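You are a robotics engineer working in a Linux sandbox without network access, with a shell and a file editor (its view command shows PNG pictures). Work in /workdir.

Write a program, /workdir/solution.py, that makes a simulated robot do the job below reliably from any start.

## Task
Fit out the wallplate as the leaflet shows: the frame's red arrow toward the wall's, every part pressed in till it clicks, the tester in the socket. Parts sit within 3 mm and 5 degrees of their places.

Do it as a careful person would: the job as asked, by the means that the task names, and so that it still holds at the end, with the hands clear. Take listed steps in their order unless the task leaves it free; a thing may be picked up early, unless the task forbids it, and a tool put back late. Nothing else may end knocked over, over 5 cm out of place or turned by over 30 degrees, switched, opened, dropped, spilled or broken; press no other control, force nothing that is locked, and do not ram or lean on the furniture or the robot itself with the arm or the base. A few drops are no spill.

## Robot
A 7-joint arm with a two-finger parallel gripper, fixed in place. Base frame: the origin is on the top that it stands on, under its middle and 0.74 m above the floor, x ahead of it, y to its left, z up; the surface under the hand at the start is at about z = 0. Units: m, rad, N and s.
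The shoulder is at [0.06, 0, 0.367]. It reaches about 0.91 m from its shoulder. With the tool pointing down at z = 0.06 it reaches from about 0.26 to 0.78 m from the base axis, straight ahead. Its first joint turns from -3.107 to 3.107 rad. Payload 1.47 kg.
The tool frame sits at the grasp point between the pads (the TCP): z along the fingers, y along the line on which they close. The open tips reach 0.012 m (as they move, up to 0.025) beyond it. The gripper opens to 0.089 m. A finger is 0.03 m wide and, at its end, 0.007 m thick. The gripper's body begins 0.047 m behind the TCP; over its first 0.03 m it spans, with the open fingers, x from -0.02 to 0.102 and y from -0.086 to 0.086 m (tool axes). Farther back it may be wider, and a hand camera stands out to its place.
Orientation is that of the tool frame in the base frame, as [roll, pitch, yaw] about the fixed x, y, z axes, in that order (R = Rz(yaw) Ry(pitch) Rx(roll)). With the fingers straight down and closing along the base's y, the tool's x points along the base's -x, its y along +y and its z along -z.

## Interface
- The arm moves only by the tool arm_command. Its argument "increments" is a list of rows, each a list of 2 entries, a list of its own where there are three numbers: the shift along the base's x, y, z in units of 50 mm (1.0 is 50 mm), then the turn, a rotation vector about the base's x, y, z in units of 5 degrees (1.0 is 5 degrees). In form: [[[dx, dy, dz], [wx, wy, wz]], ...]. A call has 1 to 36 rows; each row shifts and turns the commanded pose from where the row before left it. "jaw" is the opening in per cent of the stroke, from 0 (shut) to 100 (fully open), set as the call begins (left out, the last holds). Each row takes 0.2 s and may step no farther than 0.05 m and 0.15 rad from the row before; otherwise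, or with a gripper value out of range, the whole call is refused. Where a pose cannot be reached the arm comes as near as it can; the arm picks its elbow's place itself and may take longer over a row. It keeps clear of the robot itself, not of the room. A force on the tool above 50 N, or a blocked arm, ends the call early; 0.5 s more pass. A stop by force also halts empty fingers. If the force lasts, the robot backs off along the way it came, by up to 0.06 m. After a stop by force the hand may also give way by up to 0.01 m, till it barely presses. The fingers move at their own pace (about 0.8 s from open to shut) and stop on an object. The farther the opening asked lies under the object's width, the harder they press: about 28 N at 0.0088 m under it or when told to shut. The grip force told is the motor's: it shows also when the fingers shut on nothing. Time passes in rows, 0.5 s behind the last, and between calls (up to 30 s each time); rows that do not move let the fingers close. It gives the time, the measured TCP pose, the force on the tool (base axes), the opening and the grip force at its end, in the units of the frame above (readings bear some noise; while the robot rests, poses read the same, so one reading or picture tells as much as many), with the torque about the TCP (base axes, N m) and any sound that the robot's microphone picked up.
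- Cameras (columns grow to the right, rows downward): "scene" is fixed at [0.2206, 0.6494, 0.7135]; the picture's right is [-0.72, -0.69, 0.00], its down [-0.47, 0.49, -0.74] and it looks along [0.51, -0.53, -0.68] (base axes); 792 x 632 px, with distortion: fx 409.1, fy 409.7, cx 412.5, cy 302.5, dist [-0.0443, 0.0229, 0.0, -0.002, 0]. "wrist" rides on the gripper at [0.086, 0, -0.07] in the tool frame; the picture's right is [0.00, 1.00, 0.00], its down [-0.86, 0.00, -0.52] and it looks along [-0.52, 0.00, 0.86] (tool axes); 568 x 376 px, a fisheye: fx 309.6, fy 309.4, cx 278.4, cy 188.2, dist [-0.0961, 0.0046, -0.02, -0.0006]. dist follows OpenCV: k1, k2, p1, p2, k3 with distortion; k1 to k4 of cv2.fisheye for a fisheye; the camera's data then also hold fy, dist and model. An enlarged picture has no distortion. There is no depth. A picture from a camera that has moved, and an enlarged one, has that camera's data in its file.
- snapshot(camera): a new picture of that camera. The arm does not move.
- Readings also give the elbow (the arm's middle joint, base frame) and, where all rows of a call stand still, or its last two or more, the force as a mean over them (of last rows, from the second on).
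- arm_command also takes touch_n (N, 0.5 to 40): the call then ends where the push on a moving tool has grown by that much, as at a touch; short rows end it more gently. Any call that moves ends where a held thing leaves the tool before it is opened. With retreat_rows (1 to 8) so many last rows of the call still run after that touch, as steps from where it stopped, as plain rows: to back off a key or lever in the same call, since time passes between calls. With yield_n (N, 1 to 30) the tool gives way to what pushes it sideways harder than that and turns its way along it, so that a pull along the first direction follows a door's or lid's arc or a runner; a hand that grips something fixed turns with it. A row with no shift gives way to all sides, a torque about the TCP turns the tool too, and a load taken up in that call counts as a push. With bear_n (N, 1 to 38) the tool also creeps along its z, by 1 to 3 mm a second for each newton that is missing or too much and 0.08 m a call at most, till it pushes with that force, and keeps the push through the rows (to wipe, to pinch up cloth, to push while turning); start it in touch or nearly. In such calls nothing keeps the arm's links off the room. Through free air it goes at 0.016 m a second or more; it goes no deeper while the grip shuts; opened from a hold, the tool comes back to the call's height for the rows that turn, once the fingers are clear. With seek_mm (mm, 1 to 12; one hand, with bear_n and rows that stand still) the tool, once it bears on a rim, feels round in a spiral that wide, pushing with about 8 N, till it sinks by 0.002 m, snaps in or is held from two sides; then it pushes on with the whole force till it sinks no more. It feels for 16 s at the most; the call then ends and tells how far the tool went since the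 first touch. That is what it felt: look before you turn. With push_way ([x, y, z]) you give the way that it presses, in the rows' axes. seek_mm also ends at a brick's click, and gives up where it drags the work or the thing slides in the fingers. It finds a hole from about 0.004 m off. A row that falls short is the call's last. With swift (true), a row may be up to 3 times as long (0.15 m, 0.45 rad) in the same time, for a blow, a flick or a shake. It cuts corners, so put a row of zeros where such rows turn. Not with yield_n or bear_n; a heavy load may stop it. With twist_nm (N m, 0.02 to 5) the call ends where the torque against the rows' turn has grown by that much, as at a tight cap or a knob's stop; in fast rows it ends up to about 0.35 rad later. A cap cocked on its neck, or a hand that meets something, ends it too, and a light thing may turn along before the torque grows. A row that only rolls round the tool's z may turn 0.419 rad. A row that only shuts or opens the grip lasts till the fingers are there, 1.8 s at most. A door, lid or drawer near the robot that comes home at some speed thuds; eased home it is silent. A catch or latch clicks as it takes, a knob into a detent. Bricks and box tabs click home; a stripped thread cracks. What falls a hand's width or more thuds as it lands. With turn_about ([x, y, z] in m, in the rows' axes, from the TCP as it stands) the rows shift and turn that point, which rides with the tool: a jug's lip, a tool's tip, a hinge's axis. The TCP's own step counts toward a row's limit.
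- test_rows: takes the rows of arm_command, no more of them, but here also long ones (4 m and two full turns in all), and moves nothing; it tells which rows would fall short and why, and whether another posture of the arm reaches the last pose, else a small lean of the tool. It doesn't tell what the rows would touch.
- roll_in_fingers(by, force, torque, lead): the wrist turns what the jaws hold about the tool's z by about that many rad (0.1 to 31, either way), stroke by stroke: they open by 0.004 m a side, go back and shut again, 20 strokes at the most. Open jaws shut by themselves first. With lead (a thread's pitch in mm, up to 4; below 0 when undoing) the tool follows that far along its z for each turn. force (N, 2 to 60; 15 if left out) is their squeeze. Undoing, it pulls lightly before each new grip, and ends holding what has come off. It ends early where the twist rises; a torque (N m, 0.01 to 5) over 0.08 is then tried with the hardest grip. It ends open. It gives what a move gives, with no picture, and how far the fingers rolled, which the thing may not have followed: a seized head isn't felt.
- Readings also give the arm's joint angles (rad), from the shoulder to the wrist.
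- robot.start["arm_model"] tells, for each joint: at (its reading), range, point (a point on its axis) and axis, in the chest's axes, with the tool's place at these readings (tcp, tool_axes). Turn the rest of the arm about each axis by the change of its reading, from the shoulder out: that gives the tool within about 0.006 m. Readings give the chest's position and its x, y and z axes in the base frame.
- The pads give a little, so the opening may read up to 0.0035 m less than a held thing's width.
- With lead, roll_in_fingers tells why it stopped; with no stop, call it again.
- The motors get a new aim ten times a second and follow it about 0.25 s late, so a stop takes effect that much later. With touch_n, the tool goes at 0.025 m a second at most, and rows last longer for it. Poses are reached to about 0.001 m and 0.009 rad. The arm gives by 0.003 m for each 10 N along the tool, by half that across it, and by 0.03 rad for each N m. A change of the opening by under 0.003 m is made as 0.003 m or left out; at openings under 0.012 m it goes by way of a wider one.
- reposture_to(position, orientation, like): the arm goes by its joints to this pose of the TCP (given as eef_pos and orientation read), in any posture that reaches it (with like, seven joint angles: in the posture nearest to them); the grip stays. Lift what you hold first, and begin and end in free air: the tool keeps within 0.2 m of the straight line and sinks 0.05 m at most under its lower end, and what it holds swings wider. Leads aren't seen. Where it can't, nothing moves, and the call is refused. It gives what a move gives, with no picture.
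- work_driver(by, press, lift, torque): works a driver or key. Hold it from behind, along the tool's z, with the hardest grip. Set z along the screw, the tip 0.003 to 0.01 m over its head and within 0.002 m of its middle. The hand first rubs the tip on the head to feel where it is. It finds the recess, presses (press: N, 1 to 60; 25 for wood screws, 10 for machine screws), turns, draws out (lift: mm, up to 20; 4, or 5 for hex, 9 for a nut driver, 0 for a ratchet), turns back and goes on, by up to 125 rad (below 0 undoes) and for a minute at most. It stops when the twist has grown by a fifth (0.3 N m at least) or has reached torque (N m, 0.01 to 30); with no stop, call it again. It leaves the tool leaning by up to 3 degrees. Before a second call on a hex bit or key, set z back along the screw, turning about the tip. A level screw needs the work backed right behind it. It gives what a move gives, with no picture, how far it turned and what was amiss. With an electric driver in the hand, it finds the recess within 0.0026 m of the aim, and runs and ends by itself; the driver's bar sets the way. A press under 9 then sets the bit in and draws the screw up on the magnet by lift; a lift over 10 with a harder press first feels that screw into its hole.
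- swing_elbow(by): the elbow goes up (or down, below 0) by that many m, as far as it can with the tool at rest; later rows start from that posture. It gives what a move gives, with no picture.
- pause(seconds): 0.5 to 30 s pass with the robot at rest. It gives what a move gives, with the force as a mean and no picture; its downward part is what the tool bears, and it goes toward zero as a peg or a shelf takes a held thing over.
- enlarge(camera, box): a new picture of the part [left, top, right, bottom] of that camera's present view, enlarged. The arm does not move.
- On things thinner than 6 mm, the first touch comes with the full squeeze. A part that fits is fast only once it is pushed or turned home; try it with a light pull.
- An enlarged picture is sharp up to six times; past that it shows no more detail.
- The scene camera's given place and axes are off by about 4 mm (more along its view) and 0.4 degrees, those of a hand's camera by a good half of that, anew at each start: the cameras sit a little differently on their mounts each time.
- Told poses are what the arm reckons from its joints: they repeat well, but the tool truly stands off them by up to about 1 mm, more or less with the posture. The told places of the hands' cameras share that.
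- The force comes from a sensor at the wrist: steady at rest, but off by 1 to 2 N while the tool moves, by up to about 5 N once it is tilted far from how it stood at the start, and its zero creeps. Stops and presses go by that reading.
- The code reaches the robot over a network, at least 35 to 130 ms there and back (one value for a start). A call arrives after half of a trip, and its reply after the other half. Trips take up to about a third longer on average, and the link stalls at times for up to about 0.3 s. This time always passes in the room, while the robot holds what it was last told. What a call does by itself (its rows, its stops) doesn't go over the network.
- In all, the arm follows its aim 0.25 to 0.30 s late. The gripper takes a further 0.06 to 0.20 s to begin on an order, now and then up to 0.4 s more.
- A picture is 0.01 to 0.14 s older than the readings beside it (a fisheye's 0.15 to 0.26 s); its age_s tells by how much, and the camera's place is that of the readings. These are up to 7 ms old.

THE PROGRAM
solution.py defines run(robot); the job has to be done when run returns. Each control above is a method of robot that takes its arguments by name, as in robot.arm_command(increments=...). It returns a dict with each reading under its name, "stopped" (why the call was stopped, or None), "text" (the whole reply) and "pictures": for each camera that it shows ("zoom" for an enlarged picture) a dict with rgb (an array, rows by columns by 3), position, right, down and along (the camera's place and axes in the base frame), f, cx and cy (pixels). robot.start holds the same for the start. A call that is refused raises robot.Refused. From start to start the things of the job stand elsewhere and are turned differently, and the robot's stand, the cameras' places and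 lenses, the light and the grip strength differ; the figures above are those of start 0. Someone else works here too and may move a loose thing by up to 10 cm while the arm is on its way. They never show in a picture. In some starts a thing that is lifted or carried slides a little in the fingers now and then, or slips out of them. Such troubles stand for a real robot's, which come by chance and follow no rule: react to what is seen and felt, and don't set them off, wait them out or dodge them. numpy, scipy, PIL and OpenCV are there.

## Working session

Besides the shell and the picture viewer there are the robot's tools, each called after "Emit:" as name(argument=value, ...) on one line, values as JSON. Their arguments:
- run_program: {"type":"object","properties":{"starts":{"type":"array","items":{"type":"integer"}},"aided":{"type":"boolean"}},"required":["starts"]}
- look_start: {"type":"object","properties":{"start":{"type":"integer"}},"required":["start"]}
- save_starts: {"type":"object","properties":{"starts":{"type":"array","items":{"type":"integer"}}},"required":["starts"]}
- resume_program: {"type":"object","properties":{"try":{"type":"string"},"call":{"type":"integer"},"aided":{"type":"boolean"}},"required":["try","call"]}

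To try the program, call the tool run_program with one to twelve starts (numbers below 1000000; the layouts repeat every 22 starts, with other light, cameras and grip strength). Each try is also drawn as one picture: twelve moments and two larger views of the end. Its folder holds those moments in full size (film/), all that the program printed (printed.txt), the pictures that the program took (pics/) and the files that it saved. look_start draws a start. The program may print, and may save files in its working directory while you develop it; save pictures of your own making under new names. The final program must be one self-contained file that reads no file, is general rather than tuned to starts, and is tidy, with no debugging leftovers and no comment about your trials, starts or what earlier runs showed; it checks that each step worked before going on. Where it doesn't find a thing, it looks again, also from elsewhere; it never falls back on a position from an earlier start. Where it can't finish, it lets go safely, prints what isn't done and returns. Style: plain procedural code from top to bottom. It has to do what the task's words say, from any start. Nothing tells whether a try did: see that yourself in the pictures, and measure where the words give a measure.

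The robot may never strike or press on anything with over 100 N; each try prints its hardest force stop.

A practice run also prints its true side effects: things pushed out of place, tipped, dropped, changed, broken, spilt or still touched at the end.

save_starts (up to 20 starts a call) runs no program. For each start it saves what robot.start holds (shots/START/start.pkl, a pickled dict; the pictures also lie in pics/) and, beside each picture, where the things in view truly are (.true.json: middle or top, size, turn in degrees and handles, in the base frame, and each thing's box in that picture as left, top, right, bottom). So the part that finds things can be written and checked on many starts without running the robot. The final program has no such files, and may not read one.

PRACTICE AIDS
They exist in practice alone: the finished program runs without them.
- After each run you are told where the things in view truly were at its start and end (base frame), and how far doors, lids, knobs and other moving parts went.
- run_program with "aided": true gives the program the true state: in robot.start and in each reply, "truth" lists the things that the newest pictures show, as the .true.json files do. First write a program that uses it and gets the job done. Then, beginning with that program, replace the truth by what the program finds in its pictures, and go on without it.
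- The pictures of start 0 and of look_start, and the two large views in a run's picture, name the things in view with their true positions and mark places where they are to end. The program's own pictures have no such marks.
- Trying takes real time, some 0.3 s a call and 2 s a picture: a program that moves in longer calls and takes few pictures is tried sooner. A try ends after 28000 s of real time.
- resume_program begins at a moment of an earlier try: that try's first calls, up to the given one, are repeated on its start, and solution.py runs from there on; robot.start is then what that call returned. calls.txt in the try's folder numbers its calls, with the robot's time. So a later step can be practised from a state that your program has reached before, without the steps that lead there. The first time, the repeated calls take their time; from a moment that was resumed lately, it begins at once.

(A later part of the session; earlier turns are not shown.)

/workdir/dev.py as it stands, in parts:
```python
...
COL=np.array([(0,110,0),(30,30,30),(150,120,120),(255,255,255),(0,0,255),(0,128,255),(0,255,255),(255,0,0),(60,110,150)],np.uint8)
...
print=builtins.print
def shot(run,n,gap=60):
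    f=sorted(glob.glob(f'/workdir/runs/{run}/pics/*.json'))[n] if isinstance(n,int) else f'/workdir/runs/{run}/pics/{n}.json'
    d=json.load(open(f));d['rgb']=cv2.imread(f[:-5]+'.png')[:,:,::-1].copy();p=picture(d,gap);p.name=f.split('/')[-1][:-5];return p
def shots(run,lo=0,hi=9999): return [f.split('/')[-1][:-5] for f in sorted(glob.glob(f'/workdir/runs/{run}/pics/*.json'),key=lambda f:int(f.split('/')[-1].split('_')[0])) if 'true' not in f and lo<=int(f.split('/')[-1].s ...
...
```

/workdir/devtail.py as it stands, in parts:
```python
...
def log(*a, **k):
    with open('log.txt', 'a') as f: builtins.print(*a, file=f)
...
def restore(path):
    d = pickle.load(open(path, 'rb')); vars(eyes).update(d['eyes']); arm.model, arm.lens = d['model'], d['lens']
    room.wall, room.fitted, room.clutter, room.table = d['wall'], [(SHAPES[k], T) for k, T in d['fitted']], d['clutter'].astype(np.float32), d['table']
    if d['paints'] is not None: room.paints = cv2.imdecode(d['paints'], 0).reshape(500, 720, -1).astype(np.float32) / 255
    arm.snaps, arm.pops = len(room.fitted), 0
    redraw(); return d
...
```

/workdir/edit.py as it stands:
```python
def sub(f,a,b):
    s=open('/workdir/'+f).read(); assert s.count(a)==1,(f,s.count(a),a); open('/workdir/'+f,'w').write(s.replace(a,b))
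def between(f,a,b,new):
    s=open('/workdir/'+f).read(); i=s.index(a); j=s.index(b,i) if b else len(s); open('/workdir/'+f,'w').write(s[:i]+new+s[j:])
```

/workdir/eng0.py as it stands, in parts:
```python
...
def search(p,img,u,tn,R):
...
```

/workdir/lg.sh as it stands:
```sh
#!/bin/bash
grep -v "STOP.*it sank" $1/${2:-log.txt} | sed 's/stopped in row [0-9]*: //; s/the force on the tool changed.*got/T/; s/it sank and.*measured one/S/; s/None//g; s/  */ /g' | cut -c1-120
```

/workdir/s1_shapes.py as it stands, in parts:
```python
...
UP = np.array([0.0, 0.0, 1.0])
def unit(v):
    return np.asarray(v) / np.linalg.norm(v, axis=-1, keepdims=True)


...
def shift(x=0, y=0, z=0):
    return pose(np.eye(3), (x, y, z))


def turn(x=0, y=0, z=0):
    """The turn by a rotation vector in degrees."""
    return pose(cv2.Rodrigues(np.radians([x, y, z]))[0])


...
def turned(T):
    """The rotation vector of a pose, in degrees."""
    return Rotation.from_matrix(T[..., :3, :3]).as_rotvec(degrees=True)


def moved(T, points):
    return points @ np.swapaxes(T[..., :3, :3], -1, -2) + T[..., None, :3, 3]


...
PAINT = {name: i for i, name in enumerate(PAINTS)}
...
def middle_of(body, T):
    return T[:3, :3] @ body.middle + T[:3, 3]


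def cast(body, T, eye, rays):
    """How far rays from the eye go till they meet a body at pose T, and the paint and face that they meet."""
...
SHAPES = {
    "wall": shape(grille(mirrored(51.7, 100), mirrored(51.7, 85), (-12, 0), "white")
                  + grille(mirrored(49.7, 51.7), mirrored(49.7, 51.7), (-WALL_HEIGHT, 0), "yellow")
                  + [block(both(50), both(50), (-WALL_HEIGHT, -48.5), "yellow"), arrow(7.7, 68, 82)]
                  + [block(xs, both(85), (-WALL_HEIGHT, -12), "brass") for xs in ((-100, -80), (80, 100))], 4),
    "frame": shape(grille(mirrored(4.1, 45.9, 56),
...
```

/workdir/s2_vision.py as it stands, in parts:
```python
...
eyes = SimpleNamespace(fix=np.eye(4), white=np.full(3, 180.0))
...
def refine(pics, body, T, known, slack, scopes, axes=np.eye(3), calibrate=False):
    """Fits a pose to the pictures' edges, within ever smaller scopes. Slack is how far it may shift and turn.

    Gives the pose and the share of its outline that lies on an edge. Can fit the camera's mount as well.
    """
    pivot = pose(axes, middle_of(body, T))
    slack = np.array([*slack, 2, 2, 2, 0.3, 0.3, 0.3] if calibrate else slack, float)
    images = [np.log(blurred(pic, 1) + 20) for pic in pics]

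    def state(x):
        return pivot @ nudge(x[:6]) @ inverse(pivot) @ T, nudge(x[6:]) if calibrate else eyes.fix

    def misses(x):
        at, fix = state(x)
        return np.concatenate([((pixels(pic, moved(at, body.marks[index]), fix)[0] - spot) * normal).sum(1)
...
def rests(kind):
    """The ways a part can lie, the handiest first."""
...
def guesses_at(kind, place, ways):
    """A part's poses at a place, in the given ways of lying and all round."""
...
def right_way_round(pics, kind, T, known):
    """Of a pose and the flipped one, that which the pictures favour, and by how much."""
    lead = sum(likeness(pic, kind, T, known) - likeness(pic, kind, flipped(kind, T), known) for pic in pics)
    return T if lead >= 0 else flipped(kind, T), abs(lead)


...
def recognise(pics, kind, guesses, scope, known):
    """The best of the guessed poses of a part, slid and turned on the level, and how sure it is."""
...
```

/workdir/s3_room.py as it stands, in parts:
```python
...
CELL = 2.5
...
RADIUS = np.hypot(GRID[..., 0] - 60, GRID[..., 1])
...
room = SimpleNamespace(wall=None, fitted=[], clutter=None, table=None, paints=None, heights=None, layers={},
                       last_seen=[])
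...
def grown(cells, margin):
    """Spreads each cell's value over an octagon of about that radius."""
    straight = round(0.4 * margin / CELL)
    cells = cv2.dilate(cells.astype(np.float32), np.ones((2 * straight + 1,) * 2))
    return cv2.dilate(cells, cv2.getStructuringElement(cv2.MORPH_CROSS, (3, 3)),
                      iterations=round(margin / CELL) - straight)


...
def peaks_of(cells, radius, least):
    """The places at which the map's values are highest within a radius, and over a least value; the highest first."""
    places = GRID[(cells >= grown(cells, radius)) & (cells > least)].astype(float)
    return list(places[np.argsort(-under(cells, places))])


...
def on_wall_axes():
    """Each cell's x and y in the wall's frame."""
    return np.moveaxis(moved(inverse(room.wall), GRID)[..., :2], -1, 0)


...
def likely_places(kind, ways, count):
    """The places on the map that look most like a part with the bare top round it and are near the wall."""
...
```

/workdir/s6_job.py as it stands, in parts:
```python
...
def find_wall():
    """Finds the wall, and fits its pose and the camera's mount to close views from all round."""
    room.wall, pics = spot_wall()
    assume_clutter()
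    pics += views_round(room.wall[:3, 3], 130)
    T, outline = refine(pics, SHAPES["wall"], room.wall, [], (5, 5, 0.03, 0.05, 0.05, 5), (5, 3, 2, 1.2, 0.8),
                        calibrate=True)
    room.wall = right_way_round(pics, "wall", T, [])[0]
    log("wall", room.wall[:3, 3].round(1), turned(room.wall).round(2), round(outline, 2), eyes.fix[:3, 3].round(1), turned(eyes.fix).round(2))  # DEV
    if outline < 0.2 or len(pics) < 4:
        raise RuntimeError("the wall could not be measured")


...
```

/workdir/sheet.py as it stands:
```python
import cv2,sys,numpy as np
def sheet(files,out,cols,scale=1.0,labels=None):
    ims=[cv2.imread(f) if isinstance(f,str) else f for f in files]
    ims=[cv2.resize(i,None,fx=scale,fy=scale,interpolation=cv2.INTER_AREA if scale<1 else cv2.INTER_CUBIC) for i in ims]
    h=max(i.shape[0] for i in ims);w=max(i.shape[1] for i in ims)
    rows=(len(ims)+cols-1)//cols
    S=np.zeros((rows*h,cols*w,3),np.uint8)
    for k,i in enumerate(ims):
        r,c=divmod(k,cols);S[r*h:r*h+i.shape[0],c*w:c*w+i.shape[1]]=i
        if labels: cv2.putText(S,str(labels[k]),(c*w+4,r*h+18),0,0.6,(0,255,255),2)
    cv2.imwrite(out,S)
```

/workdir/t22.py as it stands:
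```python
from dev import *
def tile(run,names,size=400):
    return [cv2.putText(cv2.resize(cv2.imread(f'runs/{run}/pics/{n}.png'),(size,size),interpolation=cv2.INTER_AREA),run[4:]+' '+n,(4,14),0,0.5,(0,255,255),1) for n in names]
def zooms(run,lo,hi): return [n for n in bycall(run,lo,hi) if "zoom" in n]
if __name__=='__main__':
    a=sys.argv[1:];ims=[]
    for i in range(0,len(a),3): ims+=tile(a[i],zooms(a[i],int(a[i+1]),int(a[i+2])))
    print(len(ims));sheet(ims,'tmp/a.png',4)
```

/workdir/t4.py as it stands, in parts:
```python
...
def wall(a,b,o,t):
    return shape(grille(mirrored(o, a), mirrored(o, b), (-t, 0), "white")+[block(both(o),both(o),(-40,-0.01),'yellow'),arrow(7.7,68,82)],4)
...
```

View /workdir/tmp/a.png

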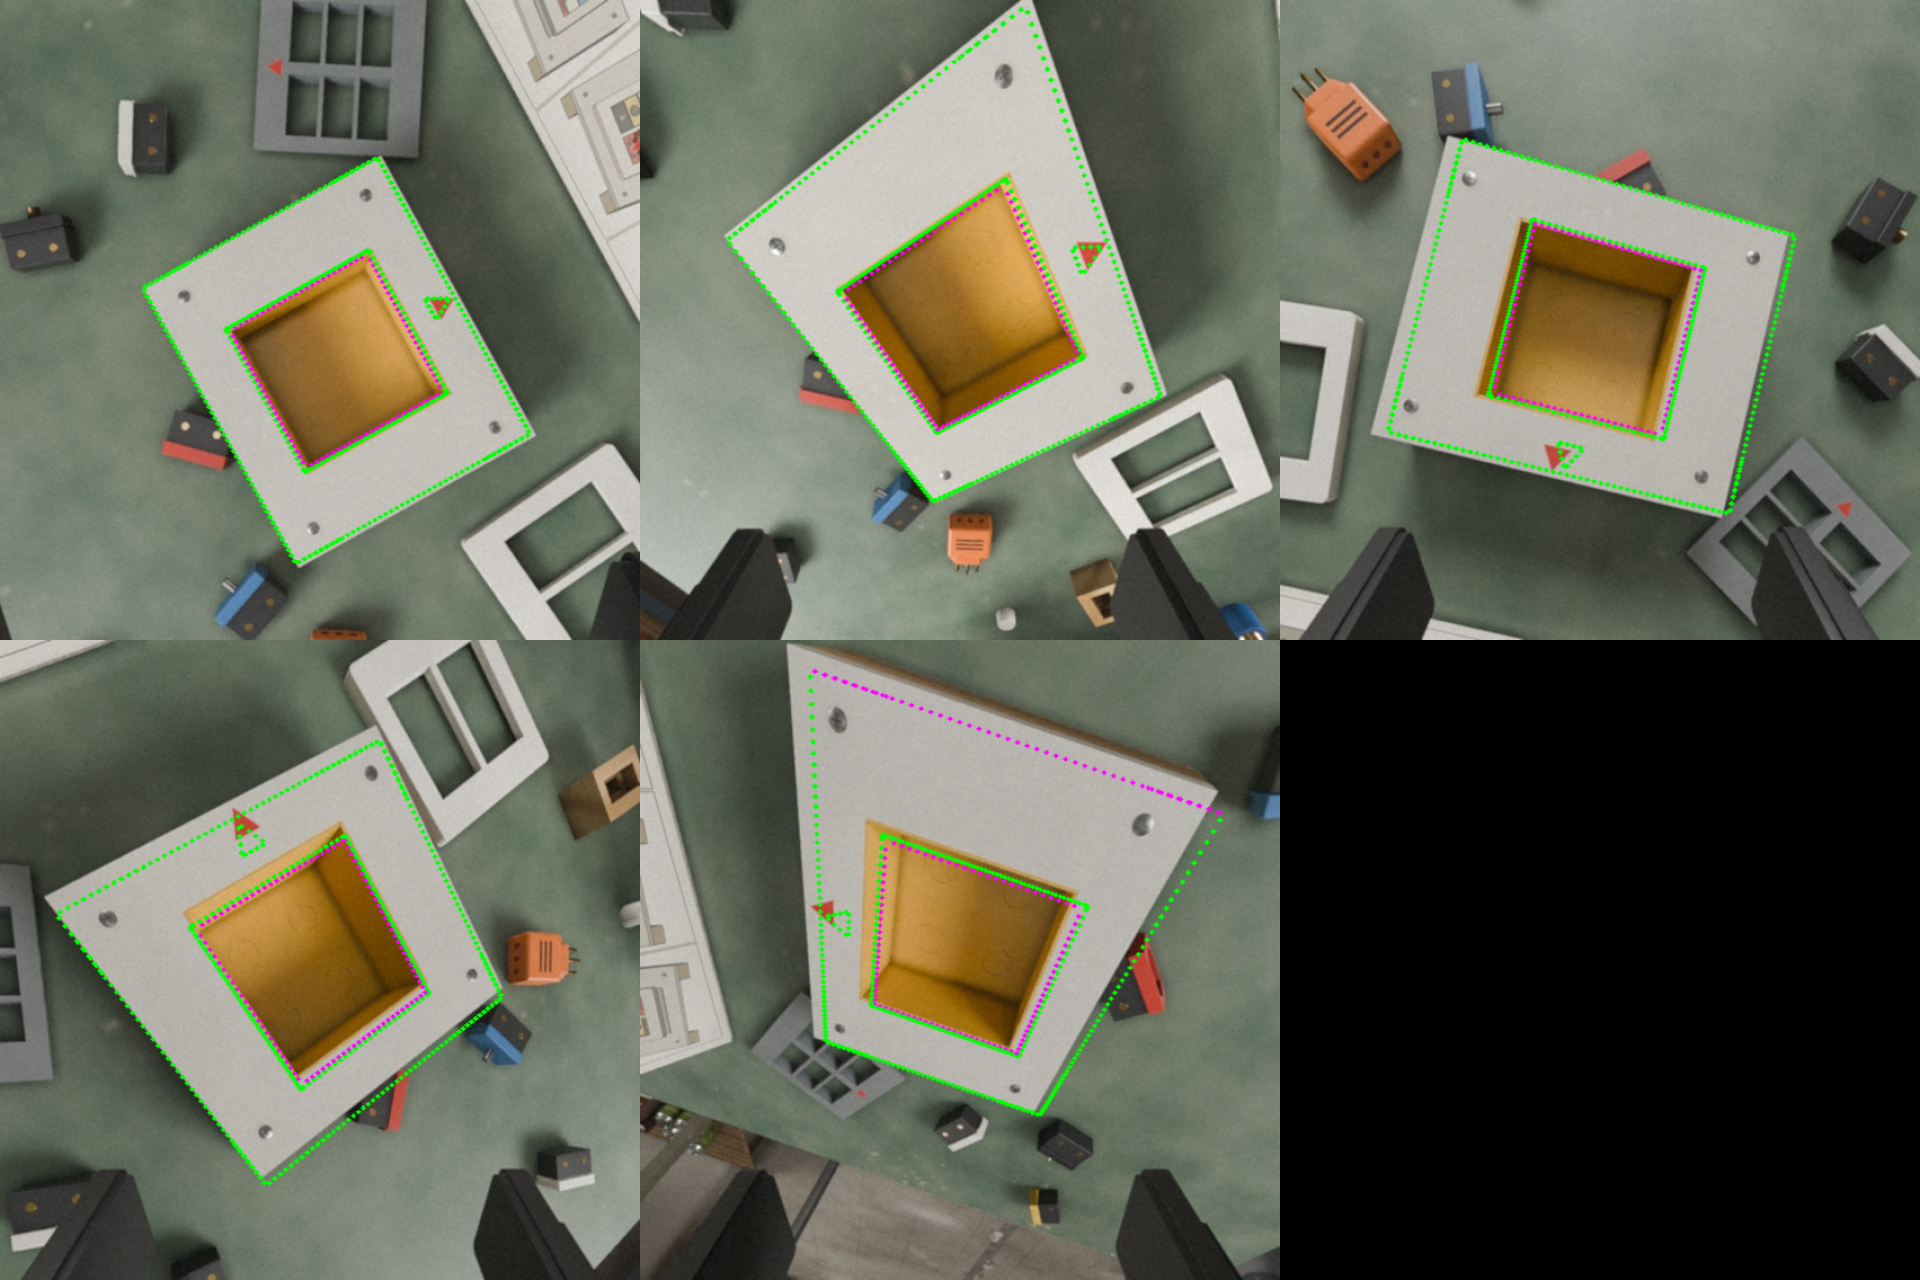

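```bash
cd /workdir && cat > t46.py <<'E'
from dev import *
rng=np.random.default_rng(0)
for run in sorted(glob.glob('runs/02[45]_*')):
    run=run[5:]
    try: d=restore(f'runs/{run}/state0.pkl')
    except: continue
    W=room.wall.copy()
    names=[n for n in shots(run) if not n.startswith('000')][:8]
    pics=[shot(run,n,88.8) for n in names if 'zoom' in n][:5]
    eyes.fix=np.eye(4)
    T0,q=recognise(pics[:1],'wall',guesses_at("wall", W[:3,3]*(1,1,0), rests("wall")),40,[])
    T0=right_way_round(pics[:1],'wall',T0,[])[0]
    out=[]
    for scopes in ((5,3,2,1.2,.8),(20,14,10,7,5,3,2,1.2,.8)):
        res=[]
        for k in range(4):
            eyes.fix=np.eye(4)
            a=rng.uniform(0,6.3)
            S=shift(6*np.cos(a)*(k>0),6*np.sin(a)*(k>0))@T0
            T,o=refine(pics,SHAPES['wall'],S,[],(5,5,0.03,0.05,0.05,5),scopes,calibrate=True)
            res.append(o)
            if k==0: first=(T[:2,3].round(1),eyes.fix[:3,3].round(1),turned(eyes.fix).round(2))
        out.append(np.round(res,2))
    print(run,(T0-W)[:2,3].round(1),*out,*first)
E
python3 t46.py
```

```text
024_start0 [ 3.1 -1.6] [0.56 0.56 0.24 0.28] [0.56 0.56 0.56 0.56] [494.6 184.8] [ 0.3 -0.8 -0.4] [-0.22 -0.09 -0.38]
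024_start1 [-2.7  2.3] [0.54 0.54 0.34 0.54] [0.54 0.54 0.54 0.54] [565.2 184.4] [-0.5  0.  -7. ] [ 0.18 -0.06 -0.04]
024_start25 [-1.1 -0.3] [0.52 0.25 0.5  0.35] [0.52 0.52 0.52 0.52] [ 479.7 -269.8] [ 2.7  0.1 -4.1] [0.05 0.03 0.11]
024_start28 [-1.   4.3] [0.49 0.24 0.41 0.44] [0.49 0.49 0.49 0.49] [530.2 148.3] [ 1.3  2.5 -1.5] [0.19 0.13 0.36]
024_start31 [0.7 1.7] [0.61 0.62 0.61 0.27] [0.61 0.61 0.61 0.61] [494.8 113.5] [-1.5 -0.5 -1.1] [-0.03  0.18  0.44]
024_start36 [0.8 0. ] [0.52 0.43 0.53 0.43] [0.52 0.52 0.52 0.52] [529.7 148.7] [0.  0.8 2.6] [0.04 0.11 0.07]
024_start42 [5.2 0.3] [0.53 0.24 0.23 0.24] [0.53 0.53 0.53 0.53] [ 480.  -220.6] [ 2.1 -0.   3. ] [-0.39 -0.04 -0.17]
024_start43 [-1.3 -0.4] [0.51 0.51 0.51 0.51] [0.51 0.51 0.51 0.51] [ 183.7 -496. ] [-3.   0.   2.6] [0.09 0.26 0.63]
024_start7 [-3.5 -1.1] [0.54 0.29 0.54 0.54] [0.54 0.54 0.54 0.54] [494.9 184.8] [-0.9 -2.8 -0.6] [0.16 0.19 0.24]
024_start8 [-2.6 -4.5] [0.56 0.57 0.34 0.29] [0.56 0.56 0.56 0.56] [565.7 183.6] [-1.2  0.3 -2.9] [ 0.21 -0.08  0.15]
025_start45 [ 2.  -3.5] [0.51 0.34 0.3  0.2 ] [0.51 0.51 0.51 0.51] [565.9 184. ] [-2.2  0.9 -0. ] [ 0.04 -0.24  0.08]
025_start47 [ 0.2 -3.1] [0.66 0.27 0.33 0.51] [0.66 0.66 0.66 0.66] [ 479.8 -269.3] [-1.2  0.7  0.2] [-0.11 -0.18  0.15]
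025_start50 [ 0.7 -0.6] [0.54 0.31 0.25 0.21] [0.54 0.54 0.54 0.54] [529.3 148.3] [-1.9  2.8  3.4] [0.2  0.11 0.15]
025_start55 [-0.2  0.3] [0.63 0.61 0.56 0.63] [0.63 0.63 0.63 0.63] [495.7 114. ] [ 1.5 -0.9 -4.1] [-0.06 -0.06 -0.07]
025_start56 [-1.2 -2. ] [0.67 0.66 0.31 0.49] [0.67 0.67 0.67 0.67] [ 379.9 -270.4] [-0.3 -1.  -1.8] [-0.11 -0.23  0.31]
025_start57 [-3.  -0.6] [0.46 0.22 0.46 0.19] [0.46 0.46 0.46 0.46] [494.8 113.9] [-1.7 -2.4  4. ] [-0.08  0.23 -0.09]
025_start58 [-1.1  3.5] [0.58 0.18 0.31 0.23] [0.58 0.58 0.58 0.58] [530.4 148.9] [ 1.1 -0.7  3.3] [-0.22  0.28  0.24]
025_start59 [ 1.1 -2.8] [0.6  0.32 0.24 0.6 ] [0.6 0.6 0.6 0.6] [600.7 219.7] [-1.3 -0.6  3.2] [ 0.14 -0.26  0.46]
025_start62 [ 1.3 -0.2] [0.58 0.24 0.51 0.35] [0.58 0.58 0.58 0.58] [423.5 112.1] [-2.3 -0.2  0.3] [-0.11  0.26  0.34]
025_start63 [0.5 0.5] [0.55 0.52 0.55 0.55] [0.55 0.55 0.55 0.55] [565.6 184. ] [-1.6  0.8  0.3] [0.02 0.21 0.16]
025_start64 [ 1.5 -0.9] [0.59 0.59 0.6  0.38] [0.59 0.59 0.59 0.59] [ 480.5 -220.2] [-0.7  0.4 -1.2] [-0.15  0.09 -0.29]
025_start65 [-0.4 -1.1] [0.49 0.5  0.27 0.21] [0.5 0.5 0.5 0.5] [ 184.8 -495.5] [ 1.4 -3.   8.3] [-0.35  0.26  0.35]
```

```bash
cd /workdir && python3 t22.py 025_start62 456 580
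```

```text
17
```

View /workdir/tmp/a.png

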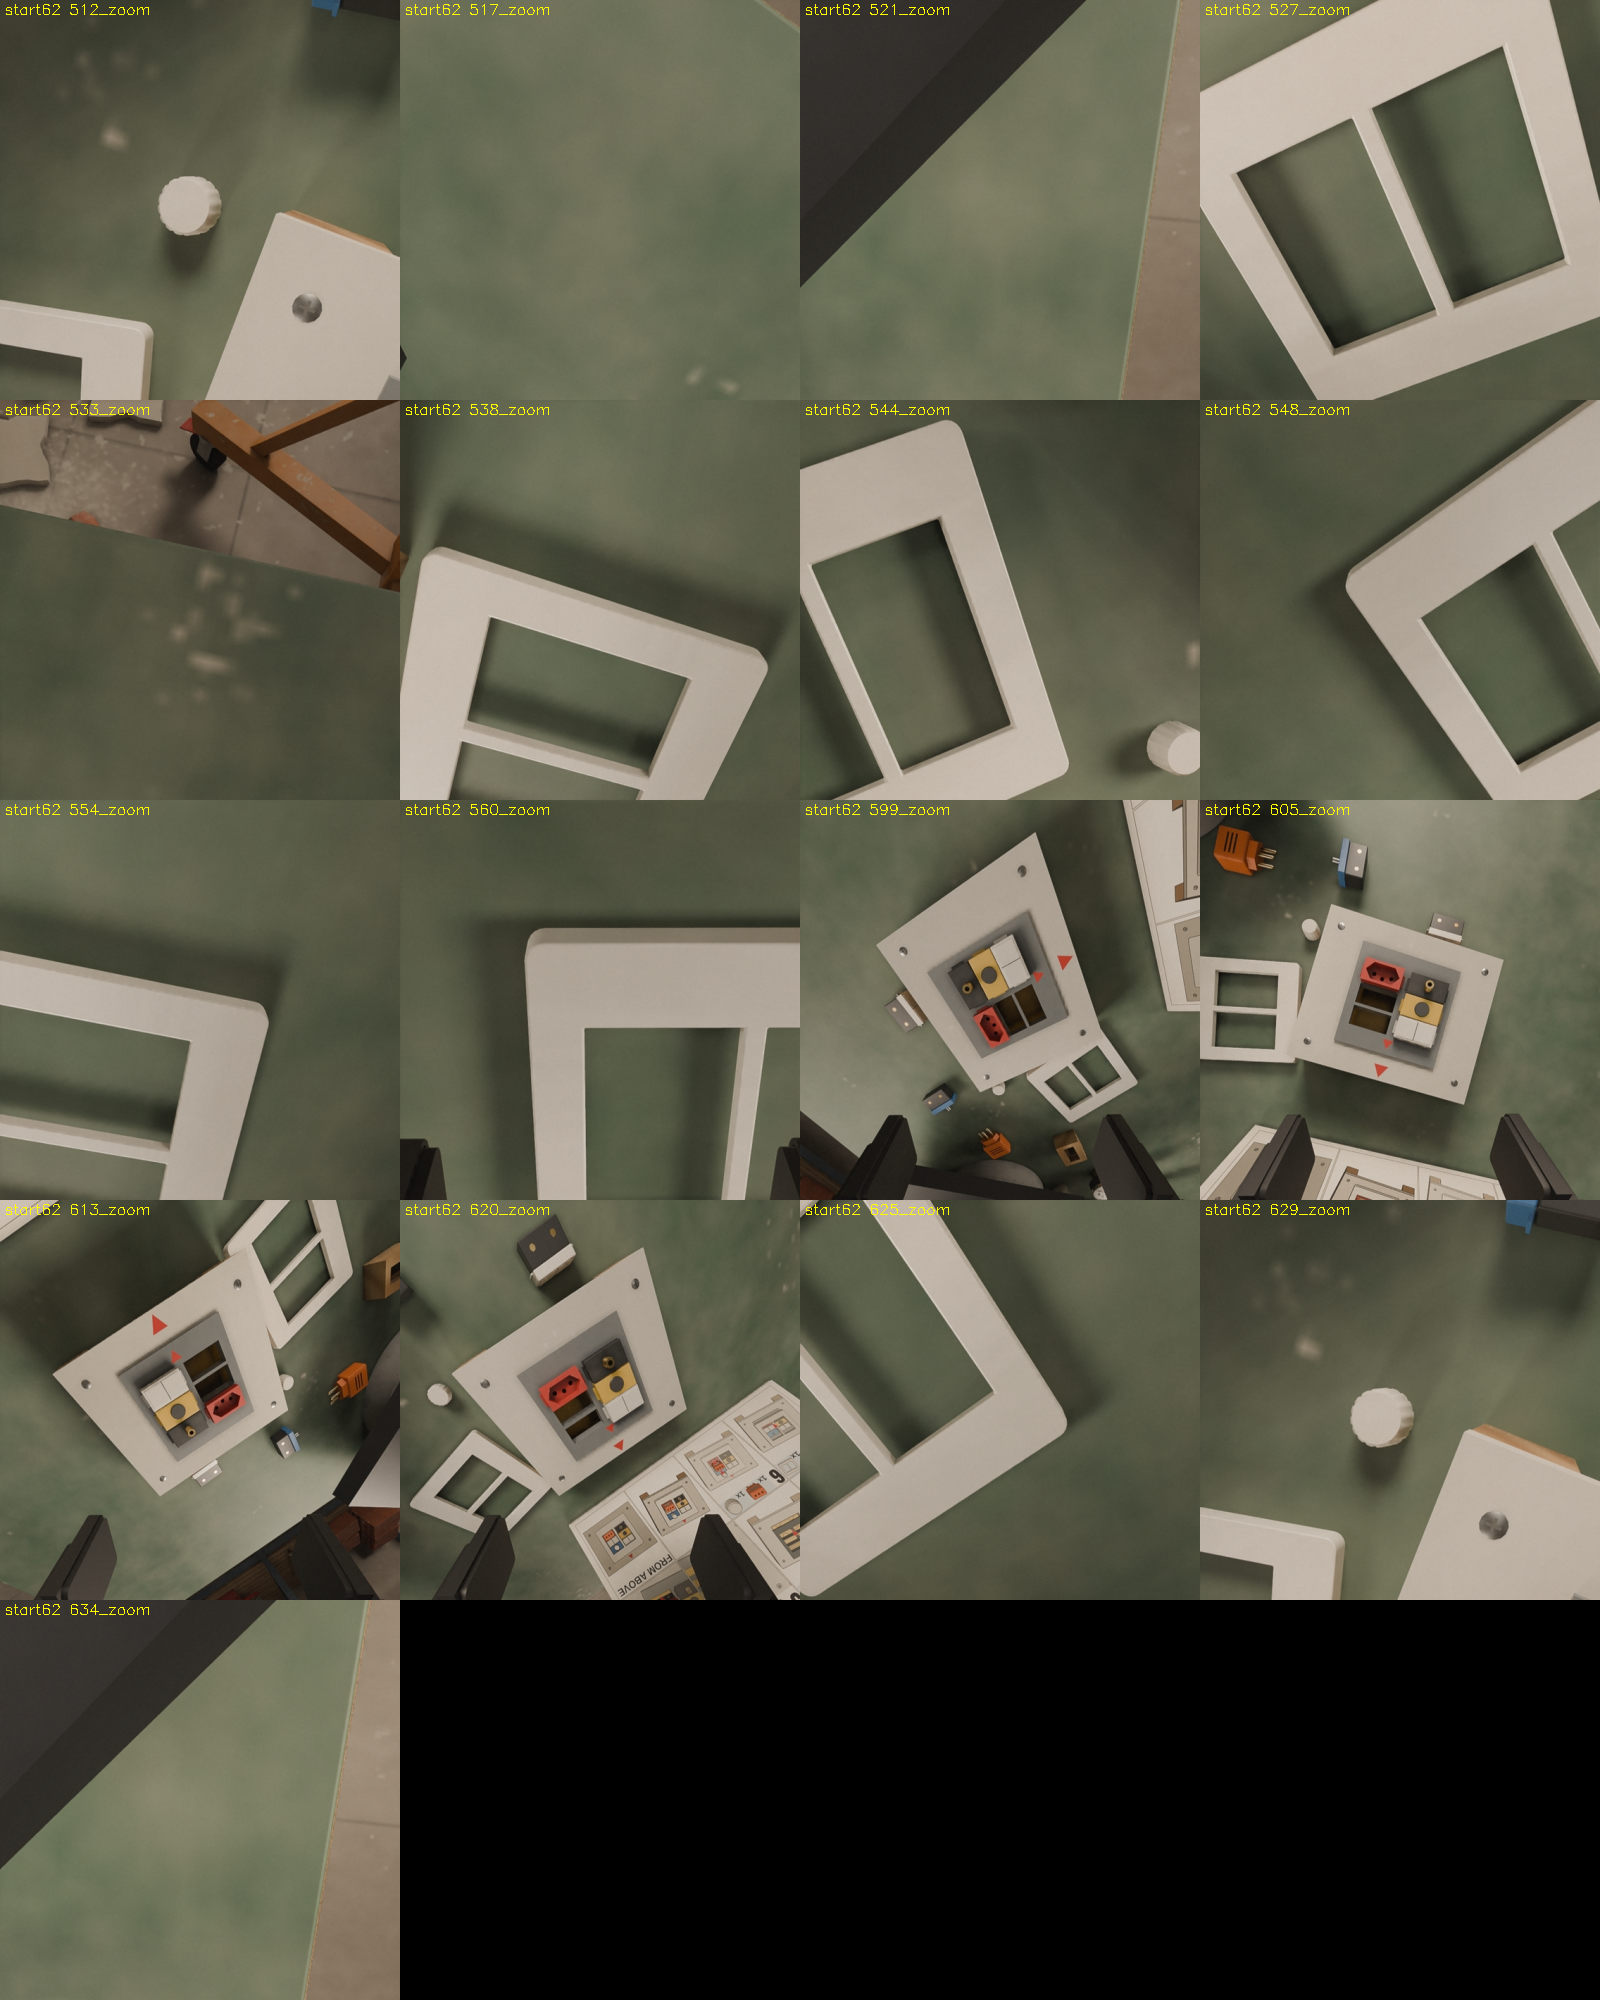

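```bash
cd /workdir && python3 - <<'E'
from edit import *
sub('s6_job.py','''(5, 5, 0.03, 0.05, 0.05, 5), (5, 3, 2, 1.2, 0.8),
                        calibrate=True)''','''(5, 5, 0.03, 0.05, 0.05, 5),
                        (20, 14, 10, 7, 5, 3, 2, 1.2, 0.8), calibrate=True)''')
sub('s6_job.py','if outline < 0.2 or','if outline < 0.33 or')
sub('s2_vision.py','[*slack, 2, 2, 2, 0.3, 0.3, 0.3]','[*slack, 2.5, 2.5, 4, 0.3, 0.3, 0.3]')
E
cat > t47.py <<'E'
from dev import *
run,st,kind,x,y=sys.argv[1],sys.argv[2],sys.argv[3],float(sys.argv[4]),float(sys.argv[5])
restore(f'runs/{run}/state{st}.pkl')
print([p[:2].tolist() for p in likely_places(kind,rests(kind),30)])
im=(room.paints@COL.astype(np.float32)/np.maximum(room.paints.sum(-1,keepdims=True),1e-3))[::-1,::-1]
h=cv2.applyColorMap(np.uint8(np.clip(room.heights*2.5,0,255)),cv2.COLORMAP_INFERNO)[::-1,::-1]
cv2.imwrite('tmp/a.png',cv2.resize(np.hstack([np.uint8(im)[80:420,130:520],h[80:420,130:520]]),None,fx=2,fy=2,interpolation=cv2.INTER_NEAREST))
E
python3 t47.py 025_start62 5 white 360 220; grep -h "identify" runs/025_start58/log.txt | tr -s ' ' | grep tester | cut -c1-80 | head -40
```

```text
[[285.0, 72.5], [132.5, 270.0], [47.5, 232.5], [327.5, -45.0], [535.0, -290.0], [377.5, -75.0], [285.0, -17.5], [355.0, -110.0], [265.0, -55.0], [60.0, -142.5], [360.0, 220.0], [310.0, 25.0], [242.5, 150.0], [272.5, -322.5], [142.5, -190.0], [470.0, -105.0], [90.0, -187.5], [745.0, 190.0], [897.5, 70.0], [562.5, 15.0], [670.0, 132.5], [215.0, -385.0], [587.5, -232.5], [505.0, -45.0], [620.0, 75.0], [-55.0, -235.0], [632.5, -217.5], [545.0, -202.5], [165.0, -255.0], [772.5, -85.0]]
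 identify tester tester 0.86 [190.9 4.8 11.1] [90. -3. -3.]
 identify tester tester 0.73 [362.6 256.8 11.1] [48. 95. 95.]
 identify tester tester 0.74 [360.2 258.5 11.1] [53. 91. 91.]
 identify tester tester 0.37 [499.7 144.3 69.4] [ -11. 27. -132.]
 identify tester tester 0.0 [342.3 263.6 45. ] [ 62. 169. 0.]
 identify tester tester 0.0 [ 186.9 -214.1 45. ] [158. 86. 0.]
 identify tester tester 0.0 [ 144. -174.2 45. ] [ 54. 172. -0.]
 identify tester tester 0.13 [ 230.9 -270.4 19. ] [ 7. 90. -7.]
 identify tester tester 0.13 [ -6.1 -254.5 45. ] [180. -8. 0.]
 identify tester tester 0.0 [ -74.1 -324.7 45. ] [ -50. -173. 0.]
 identify tester tester 0.0 [ 661.8 -220.8 19. ] [ 6. 90. -6.]
 identify tester tester 0.0 [ 184.7 -217.5 52.4] [-142. -102. -7.]
 identify tester tester 0.0 [ 128.1 -159.4 29.8] [ -36. -175. -5.]
 identify tester tester 0.0 [ 237.5 -268.2 29.6] [ -4. -1. -131.]
 identify tester tester 0.45 [498.1 142.6 68. ] [ -15. 24. -132.]
 identify tester tester 0.0 [519.7 134.1 11.1] [ 81. -47. -47.]
 identify tester tester 0.76 [461.9 336.5 11.1] [ 89. -17. -17.]
 identify tester tester 0.75 [459.4 356.5 11.1] [ 88. -23. -23.]
```

View /workdir/tmp/a.png

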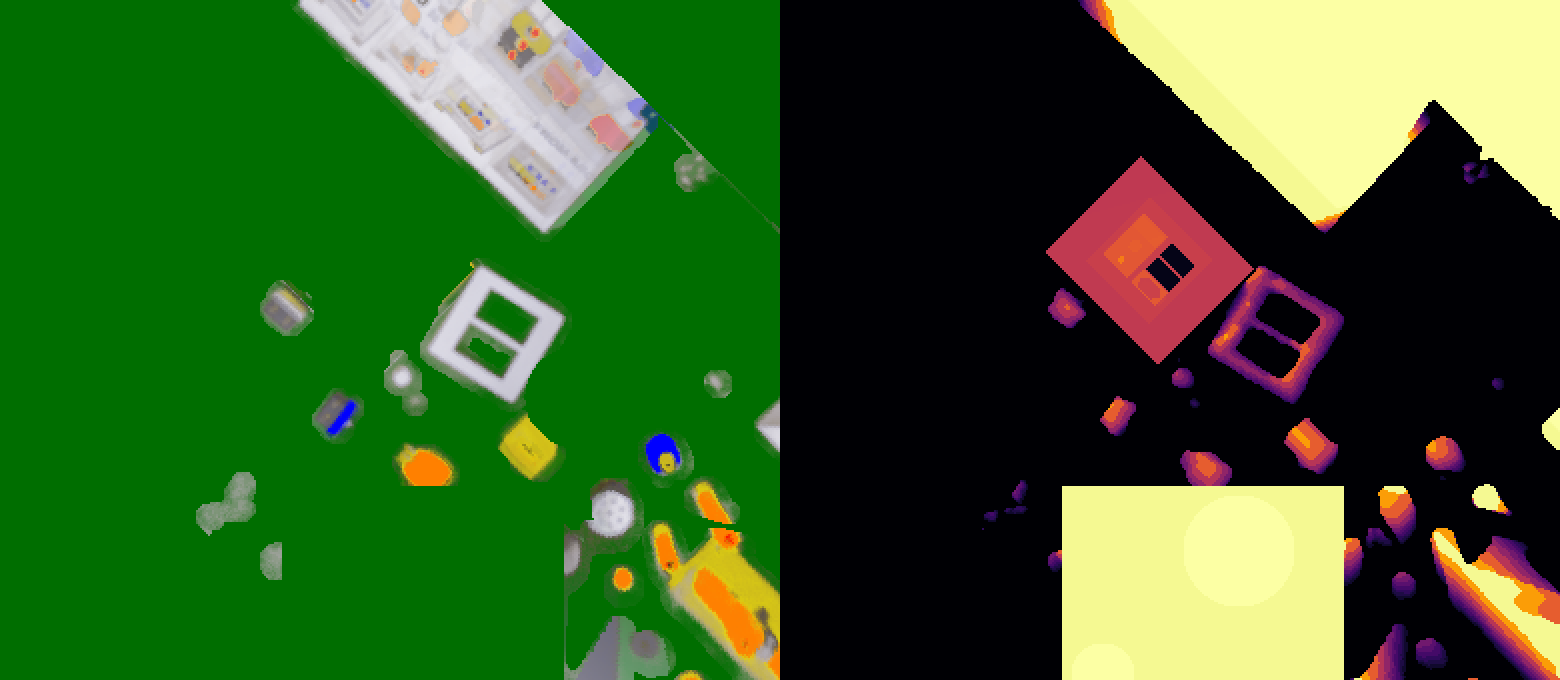

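```bash
cd /workdir && cat > t48.py <<'E'
import glob,re,collections
acc=collections.defaultdict(list);low=[]
for f in sorted(glob.glob('runs/02[0145]_*/log.txt')):
    if '025_start65' in f: continue
    L=[l for l in open(f).read().split('\n') if 'REFUSED' not in l and 'STOP' not in l]
    for i,l in enumerate(L[:-3]):
        if l.startswith('  identify') and L[i+1].split()[0] in('cost','margin','move') and not L[i-1].startswith('  last'):
            w=l.split();flat=abs(float(re.search(r'\[(.*?)\]',l).group(1).split()[2]))<46
            if flat: acc[w[1]].append((float(w[3]),f[5:16]))
        if l.startswith('  last') and float(l.split()[1])<0.6:
            nx=L[i+2] if L[i+1].startswith('  identify') else L[i+1]
            q=L[i+1].split()[1:4] if L[i+1].startswith('  identify') else ''
            low.append((float(l.split()[1]),' '.join(q),'ok' if 'picked' in nx else nx.split(':')[-1][5:32],f[5:16]))
for k,v in acc.items(): print(k,len(v),[a for a in sorted(v) if a[0]<0.68])
for l in sorted(low): print(*l)
E
python3 t48.py; ./lg.sh runs/025_start58 | sed -n '/STEP 8/,/STEP 9/p' | grep -v "0\.0 \[" | head -50;  ./lg.sh runs/025_start45 | grep -B6 -A2 "rows must"; ./lg.sh runs/025_start50 | grep -B9 -A6 "no clear way"
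```

```text
frame 60 [(0.66, '020_start12')]
black 124 [(0.64, '021_start9/'), (0.67, '020_start17'), (0.67, '021_start9/')]
yellow 133 [(0.63, '020_start20'), (0.66, '020_start21'), (0.66, '025_start45'), (0.67, '021_start9/')]
white 273 [(0.47, '025_start62'), (0.48, '025_start62'), (0.49, '025_start62'), (0.52, '025_start62'), (0.54, '025_start62'), (0.56, '025_start62')]
red 118 []
blue 118 []
cover 43 []
tester 90 [(0.57, '021_start18'), (0.57, '021_start2/'), (0.63, '020_start18'), (0.63, '021_start11'), (0.64, '020_start18'), (0.67, '021_start18'), (0.67, '025_start57'), (0.67, '025_start57')]
knob 60 [(0.45, '021_start9/'), (0.6, '024_start42'), (0.64, '021_start9/')]
0.0 red yellow 0.0 red part is no longer where 021_start16
0.08 red red 0.0 red part is no longer where 025_start47
0.1 white black 0.0 white part is no longer whe 025_start62
0.16 white white 0.22 white part is no longer whe 025_start62
0.19 white white 0.18 white part is no longer whe 025_start62
0.21 white white 0.28 fingers did not close on th 025_start62
0.22 white white 0.26 fingers did not close on th 025_start62
0.22 white white 0.27 fingers did not close on th 025_start62
0.45 white white 0.24 fingers did not close on th 025_start62
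0.47 knob knob 0.4 ok 024_start43
0.49 white white 0.41 fingers did not close on th 025_start62
0.52 knob knob 0.54 ok 024_start28
0.53 cover cover 0.51 ok 021_start5/
0.53 cover cover 0.53 ok 021_start2/
0.54 cover cover 0.6 ok 024_start7/
0.57 knob knob 0.54 ok 024_start43
0.57 knob knob 0.55 ok 024_start28
0.57 knob knob 0.55 ok 024_start28
0.57 tester tester 0.82 ok 021_start2/
0.59 cover cover 0.58 ok 021_start4/
0.59 knob knob 0.47 ok 024_start7/
0.59 tester tester 0.83 ok 025_start50
STEP 8 tester call 747 t 1174 cpu 139
 identify tester tester 0.86 [190.9 4.8 11.1] [90. -3. -3.]
 margin 21
 margin 90
 cost 4.5
 move False 4.5 lean 30 30 gap 85.3 [361. 258. 11.]
 last 0.88 [-0.3 -0.3 0. ]
 picked 70.0 of 69.3 [ 0.1 0.3 -0.5] bias [-0. -0.1 0.6] [-0.1 0. 0.8] 0.84
 set [-0.2 -1.2 -0.3]
 identify tester tester 0.73 [362.6 256.8 11.1] [48. 95. 95.]
 margin 1
 margin 31
 cost 0.5
 move False 0.5 lean 15 15 gap 54 [361. 258. 11.]
 last 0.79 [ 0. 0.3 -0. ]
 picked 38.1 of 38 [0.9 0.7 0.5] bias [-2.7 0.2 1.3] [-0.1 -1.4 -0.4] 0.88
 hold 0.86 [-0.1 0.3 0.3] [-0.1 -0.1 -0.2]
 set [-0.3 0.1 -0.2]
 identify tester tester 0.74 [360.2 258.5 11.1] [53. 91. 91.]
 margin 5
 margin 60
 cost 4.3
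 move True 4.3 lean 45 45 gap 54 [496. 148. 56.]
 last 0.88 [ 0. 0.5 -0. ]
 picked 38.1 of 38 [-0.6 0.4 0.3] bias [0. 0.5 0.7] [ 0.1 0.5 -0.1] 0.79
 hold 0.58 [ 0.5 -0.5 0.6] [-0. 5. 0.]
 touch [-0.3 1.1 18.1]
 seek [-1.5 0.6 17.2]
 push 8 [23.7 -1.4 57.2] 0
 eased [-1.4 0. 17.7]
 down 15.9
 push 20 [ 21.8 -23. 88.9] 0
 push 20 [ 21.9 -24.2 88.2] 0
 push 30 [ 19.2 -23.5 88.3] 0
 push 38 [ 16.7 -23.3 88.1] 0
 survey 8
 strange [0.637]
 identify tester tester 0.37 [499.7 144.3 69.4] [ -11. 27. -132.]
 identify tester tester 0.13 [ 230.9 -270.4 19. ] [ 7. 90. -7.]
 identify tester tester 0.13 [ -6.1 -254.5 45. ] [180. -8. 0.]
 strange []
 strange [0.316]
 strange [0.122]
 strange [0.314]
Trouble with the tester part: the tester part was not found.
 survey 8
 strange [0.541]
 identify tester tester 0.45 [498.1 142.6 68. ] [ -15. 24. -132.]
 margin 29
 cost 0.5
 move False 4.3 lean 45 41 gap 56.9 [385. 318. 22.]
 last 0.94 [-0.5 -0. -0. ]
 picked 46.7 of 46.9 [0.7 0.1 0.7] bias [-1.3 0. 1.9] [ 0.1 -1.6 -0.3] 0.9
 REFUSED 148 reposture_to it found no way ther [ 0.78 0.58 -0.39 2.33 -1.46 -0.59 0.15] [ 0.53 0.38 0.11 2.46 -1.02 0.03
 REFUSED 150 reposture_to it found no way ther [ 1.29 0.62 -0.72 2.15 -2.02 -0.42 0.71] [ 0.97 0.38 -0.12 2.37 -1.05 0.3
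 REFUSED 152 reposture_to it found no way ther [ 1.83 1.06 -1.17 1.97 -2.15 -0.66 0.96] [ 1.11 0.49 -0.04 2.23 -1.09 0.7
 REFUSED 153 arm_command the rows must be a l [ 1.83 1.06 -1.17 1.97 -2.15 -0.66 0.96] 0
Trouble with the black part: the rows must be a list of 1 to 36 entries.
 hold 0.97 [ 1.3 0.3 -0.2] [-0. 3. 0.1]
 set [0.9 0.5 1.8]
 hold 0.96 [-0.2 -0.4 0.1] [-0. -0.1 0. ]
 touch [-0.3 0.6 8.5]
 seek [0.9 0.8 1.1]
 push 20 [24.7 5. 28.9] 1
 eased [ 0.2 0.8 -0.3]
STEP 6 blue call 459 t 759 cpu 63
 identify blue blue 0.91 [381. 230.9 11.8] [ 72. -55. -60.]
 cost 3.5
 move False 3.5 lean 45 40 gap 62.9 [380. 260. 22.]
Trouble with the blue part: there is no clear way for the arm.
 survey 8
 strange [0.158 0.112 0.082]
 identify blue black 0.0 [396.6 237.9 24.2] [-79. -51. -53.]
 identify blue white 0.0 [637.1 43. 129.8] [-15. -99. 54.]
 identify blue white 0.0 [419.7 26.4 -58.1] [ 93. -37. 74.]
 identify blue blue 0.89 [380.7 231.5 11.8] [ 72. -55. -59.]
```

```bash
cd /workdir && cat > t49.py <<'E'
from dev import *
import re
def likely2(kind, ways, count):
    body = SHAPES[kind]
    span = round((body.radius + 12) / CELL)
    x, y = np.mgrid[-span:span + 1, -span:span + 1] * CELL
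    rays = unit(np.c_[x.ravel(), y.ravel(), np.full(x.size, -5000)])
    paints = np.ascontiguousarray(np.moveaxis(room.paints, -1, 0))
    paints[PAINT["dark"]] = np.maximum(paints[PAINT["dark"]], 0.6 * paints[PAINT["grey"]])
    best, tall = np.zeros(RADIUS.shape, np.float32), grown(room.clutter, 10)
    for T in guesses_at(kind, (0, 0, 0), ways):
        drawn = cast(body, T, 5000 * UP, rays)[1].reshape(x.shape)
        masks = {p: drawn == p for p in np.unique(drawn[drawn >= 0]) if (drawn == p).sum() > 0.1 * (drawn >= 0).sum()}
        masks[PAINT["top"]] = grown(drawn >= 0, 10) > grown(drawn >= 0, 2.5)
        shares = [cv2.filter2D(paints[p], -1, np.float32(mask / mask.sum())) for p, mask in masks.items()]
        high = np.minimum(1, tall / np.float32(moved(T, body.corners)[:, 2].max()))
        best = np.maximum(best, np.prod(shares, axis=0) * (shares[-1] * high) ** 2)
    best *= (RADIUS < 920) / (1 + (np.hypot(*on_wall_axes()) / 500) ** 6)
    return peaks_of(best, body.radius, 0.005)[:count]
for run in sorted(glob.glob('runs/025_*')+glob.glob('runs/024_*[0-9][0-9]')):
    if '025_start65' in run: continue
    L=open(run+'/log.txt').read();out=[]
    for part in L.split('STEP ')[1:]:
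        st,kind=part.split()[:2]
        m=re.search(r'identify (\w+) \1 (0\.[6-9]\d*|1\.0) \[(.*?)\] \[(.*?)\]',part)
        if m and 'Trouble' not in part[:m.start()]: T=shift(*map(float,m.group(3).split()))@turn(*map(float,m.group(4).split()));p=middle_of(SHAPES[kind],T)
        elif '025_start62' in run and st=='5': p=np.array([360,220,0.])
        else: continue
        if kind not in('white','black','knob','cover','frame'): continue
        restore(f'{run}/state{st}.pkl')
        r=[next((i for i,q in enumerate(f(kind,rests(kind),30)) if np.hypot(*(q-p)[:2])<22),99) for f in (likely_places,likely2)]
        out.append(f'{kind[:2]}{r[0]}>{r[1]}')
    print(run[5:],*out,flush=True)
E
python3 t49.py; grep -h -A12 "move True" runs/02[145]*/log.txt | awk '/push 8/{p=$0; getline; if ($1=="STOP") getline; e=$0; getline; print e, $0}' | tr -s ' ' | sed 's/.* \([-0-9.]*\) *\] */\1 /' | sort -n | tr '\n' ';'
```

```text
024_start25 fr99>99 bl0>0 wh0>0 wh0>0 co0>0 kn0>0
024_start28 fr0>0 bl0>0 wh0>0 wh0>0 co0>0 kn0>0
024_start31 fr0>0 bl0>0 wh0>0 wh0>0 co0>0 kn0>0
024_start34
024_start36 fr0>0 bl0>0 wh0>0 wh1>1 co0>0 kn0>0
024_start40
024_start42 fr0>0 bl0>0 wh0>0 wh2>2 co0>0 kn0>0
024_start43 fr0>0 bl0>0 wh0>0 wh0>0 co0>0 kn0>0
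025_start45 fr0>0 bl0>0 wh0>0 wh0>0 co0>0 kn0>0
025_start47 fr99>99 bl0>0 wh0>0 wh0>0 co0>0 kn0>0
025_start50 fr0>0 bl0>0 wh0>0 wh0>0 co0>0 kn0>0
025_start55 fr99>99 bl0>0 wh0>0 wh0>0 co0>0 kn0>0
025_start56 fr0>0 bl0>0 wh0>0 wh0>0 co0>0 kn0>0
025_start57 fr0>0 bl0>0 wh0>0 wh0>0 co0>0 kn0>0
025_start58 fr0>0 bl0>0 wh0>0 wh0>0 co0>0 kn0>0
025_start59 fr0>0 bl0>0 wh0>0 wh0>0 co0>0 kn0>0
025_start62 fr0>0 bl0>0 wh0>0 wh10>10
025_start63 fr0>0 bl0>0 wh0>0 wh4>4 co0>0 kn0>0
025_start64 fr0>0 bl0>0 wh0>0 wh0>0 co0>0 kn0>0
 down 7.5; down 7.6;5.5 down 6.3;6.1 down 7.2;6.2 down 7.4;6.3 down 5.4;6.5 down 9.1;6.7 down 6.5;6.7 down 6.9;6.7 down 7.1;6.8 down 6.8;6.9 down 5.8;6.9 down 7.0;7.1 down 6.9;7.3 down 7.7;7.4 down 6.8;7.4 down 7.7;7.6 down 7.3;7.7 down 8.8;7.8 down 7.1;8.3 down 7.4;8.4 down 7.4;8.5 down 7.7;8.8 down 7.7;8.8 down 8.6;9.1 down 10.8;13.2 down 15.5;13.2 down 16.3;14.1 down 15.3;14.6 down 17.0;15.2 down 15.3;16.5 down -0.7;17.7 down 15.9;
```

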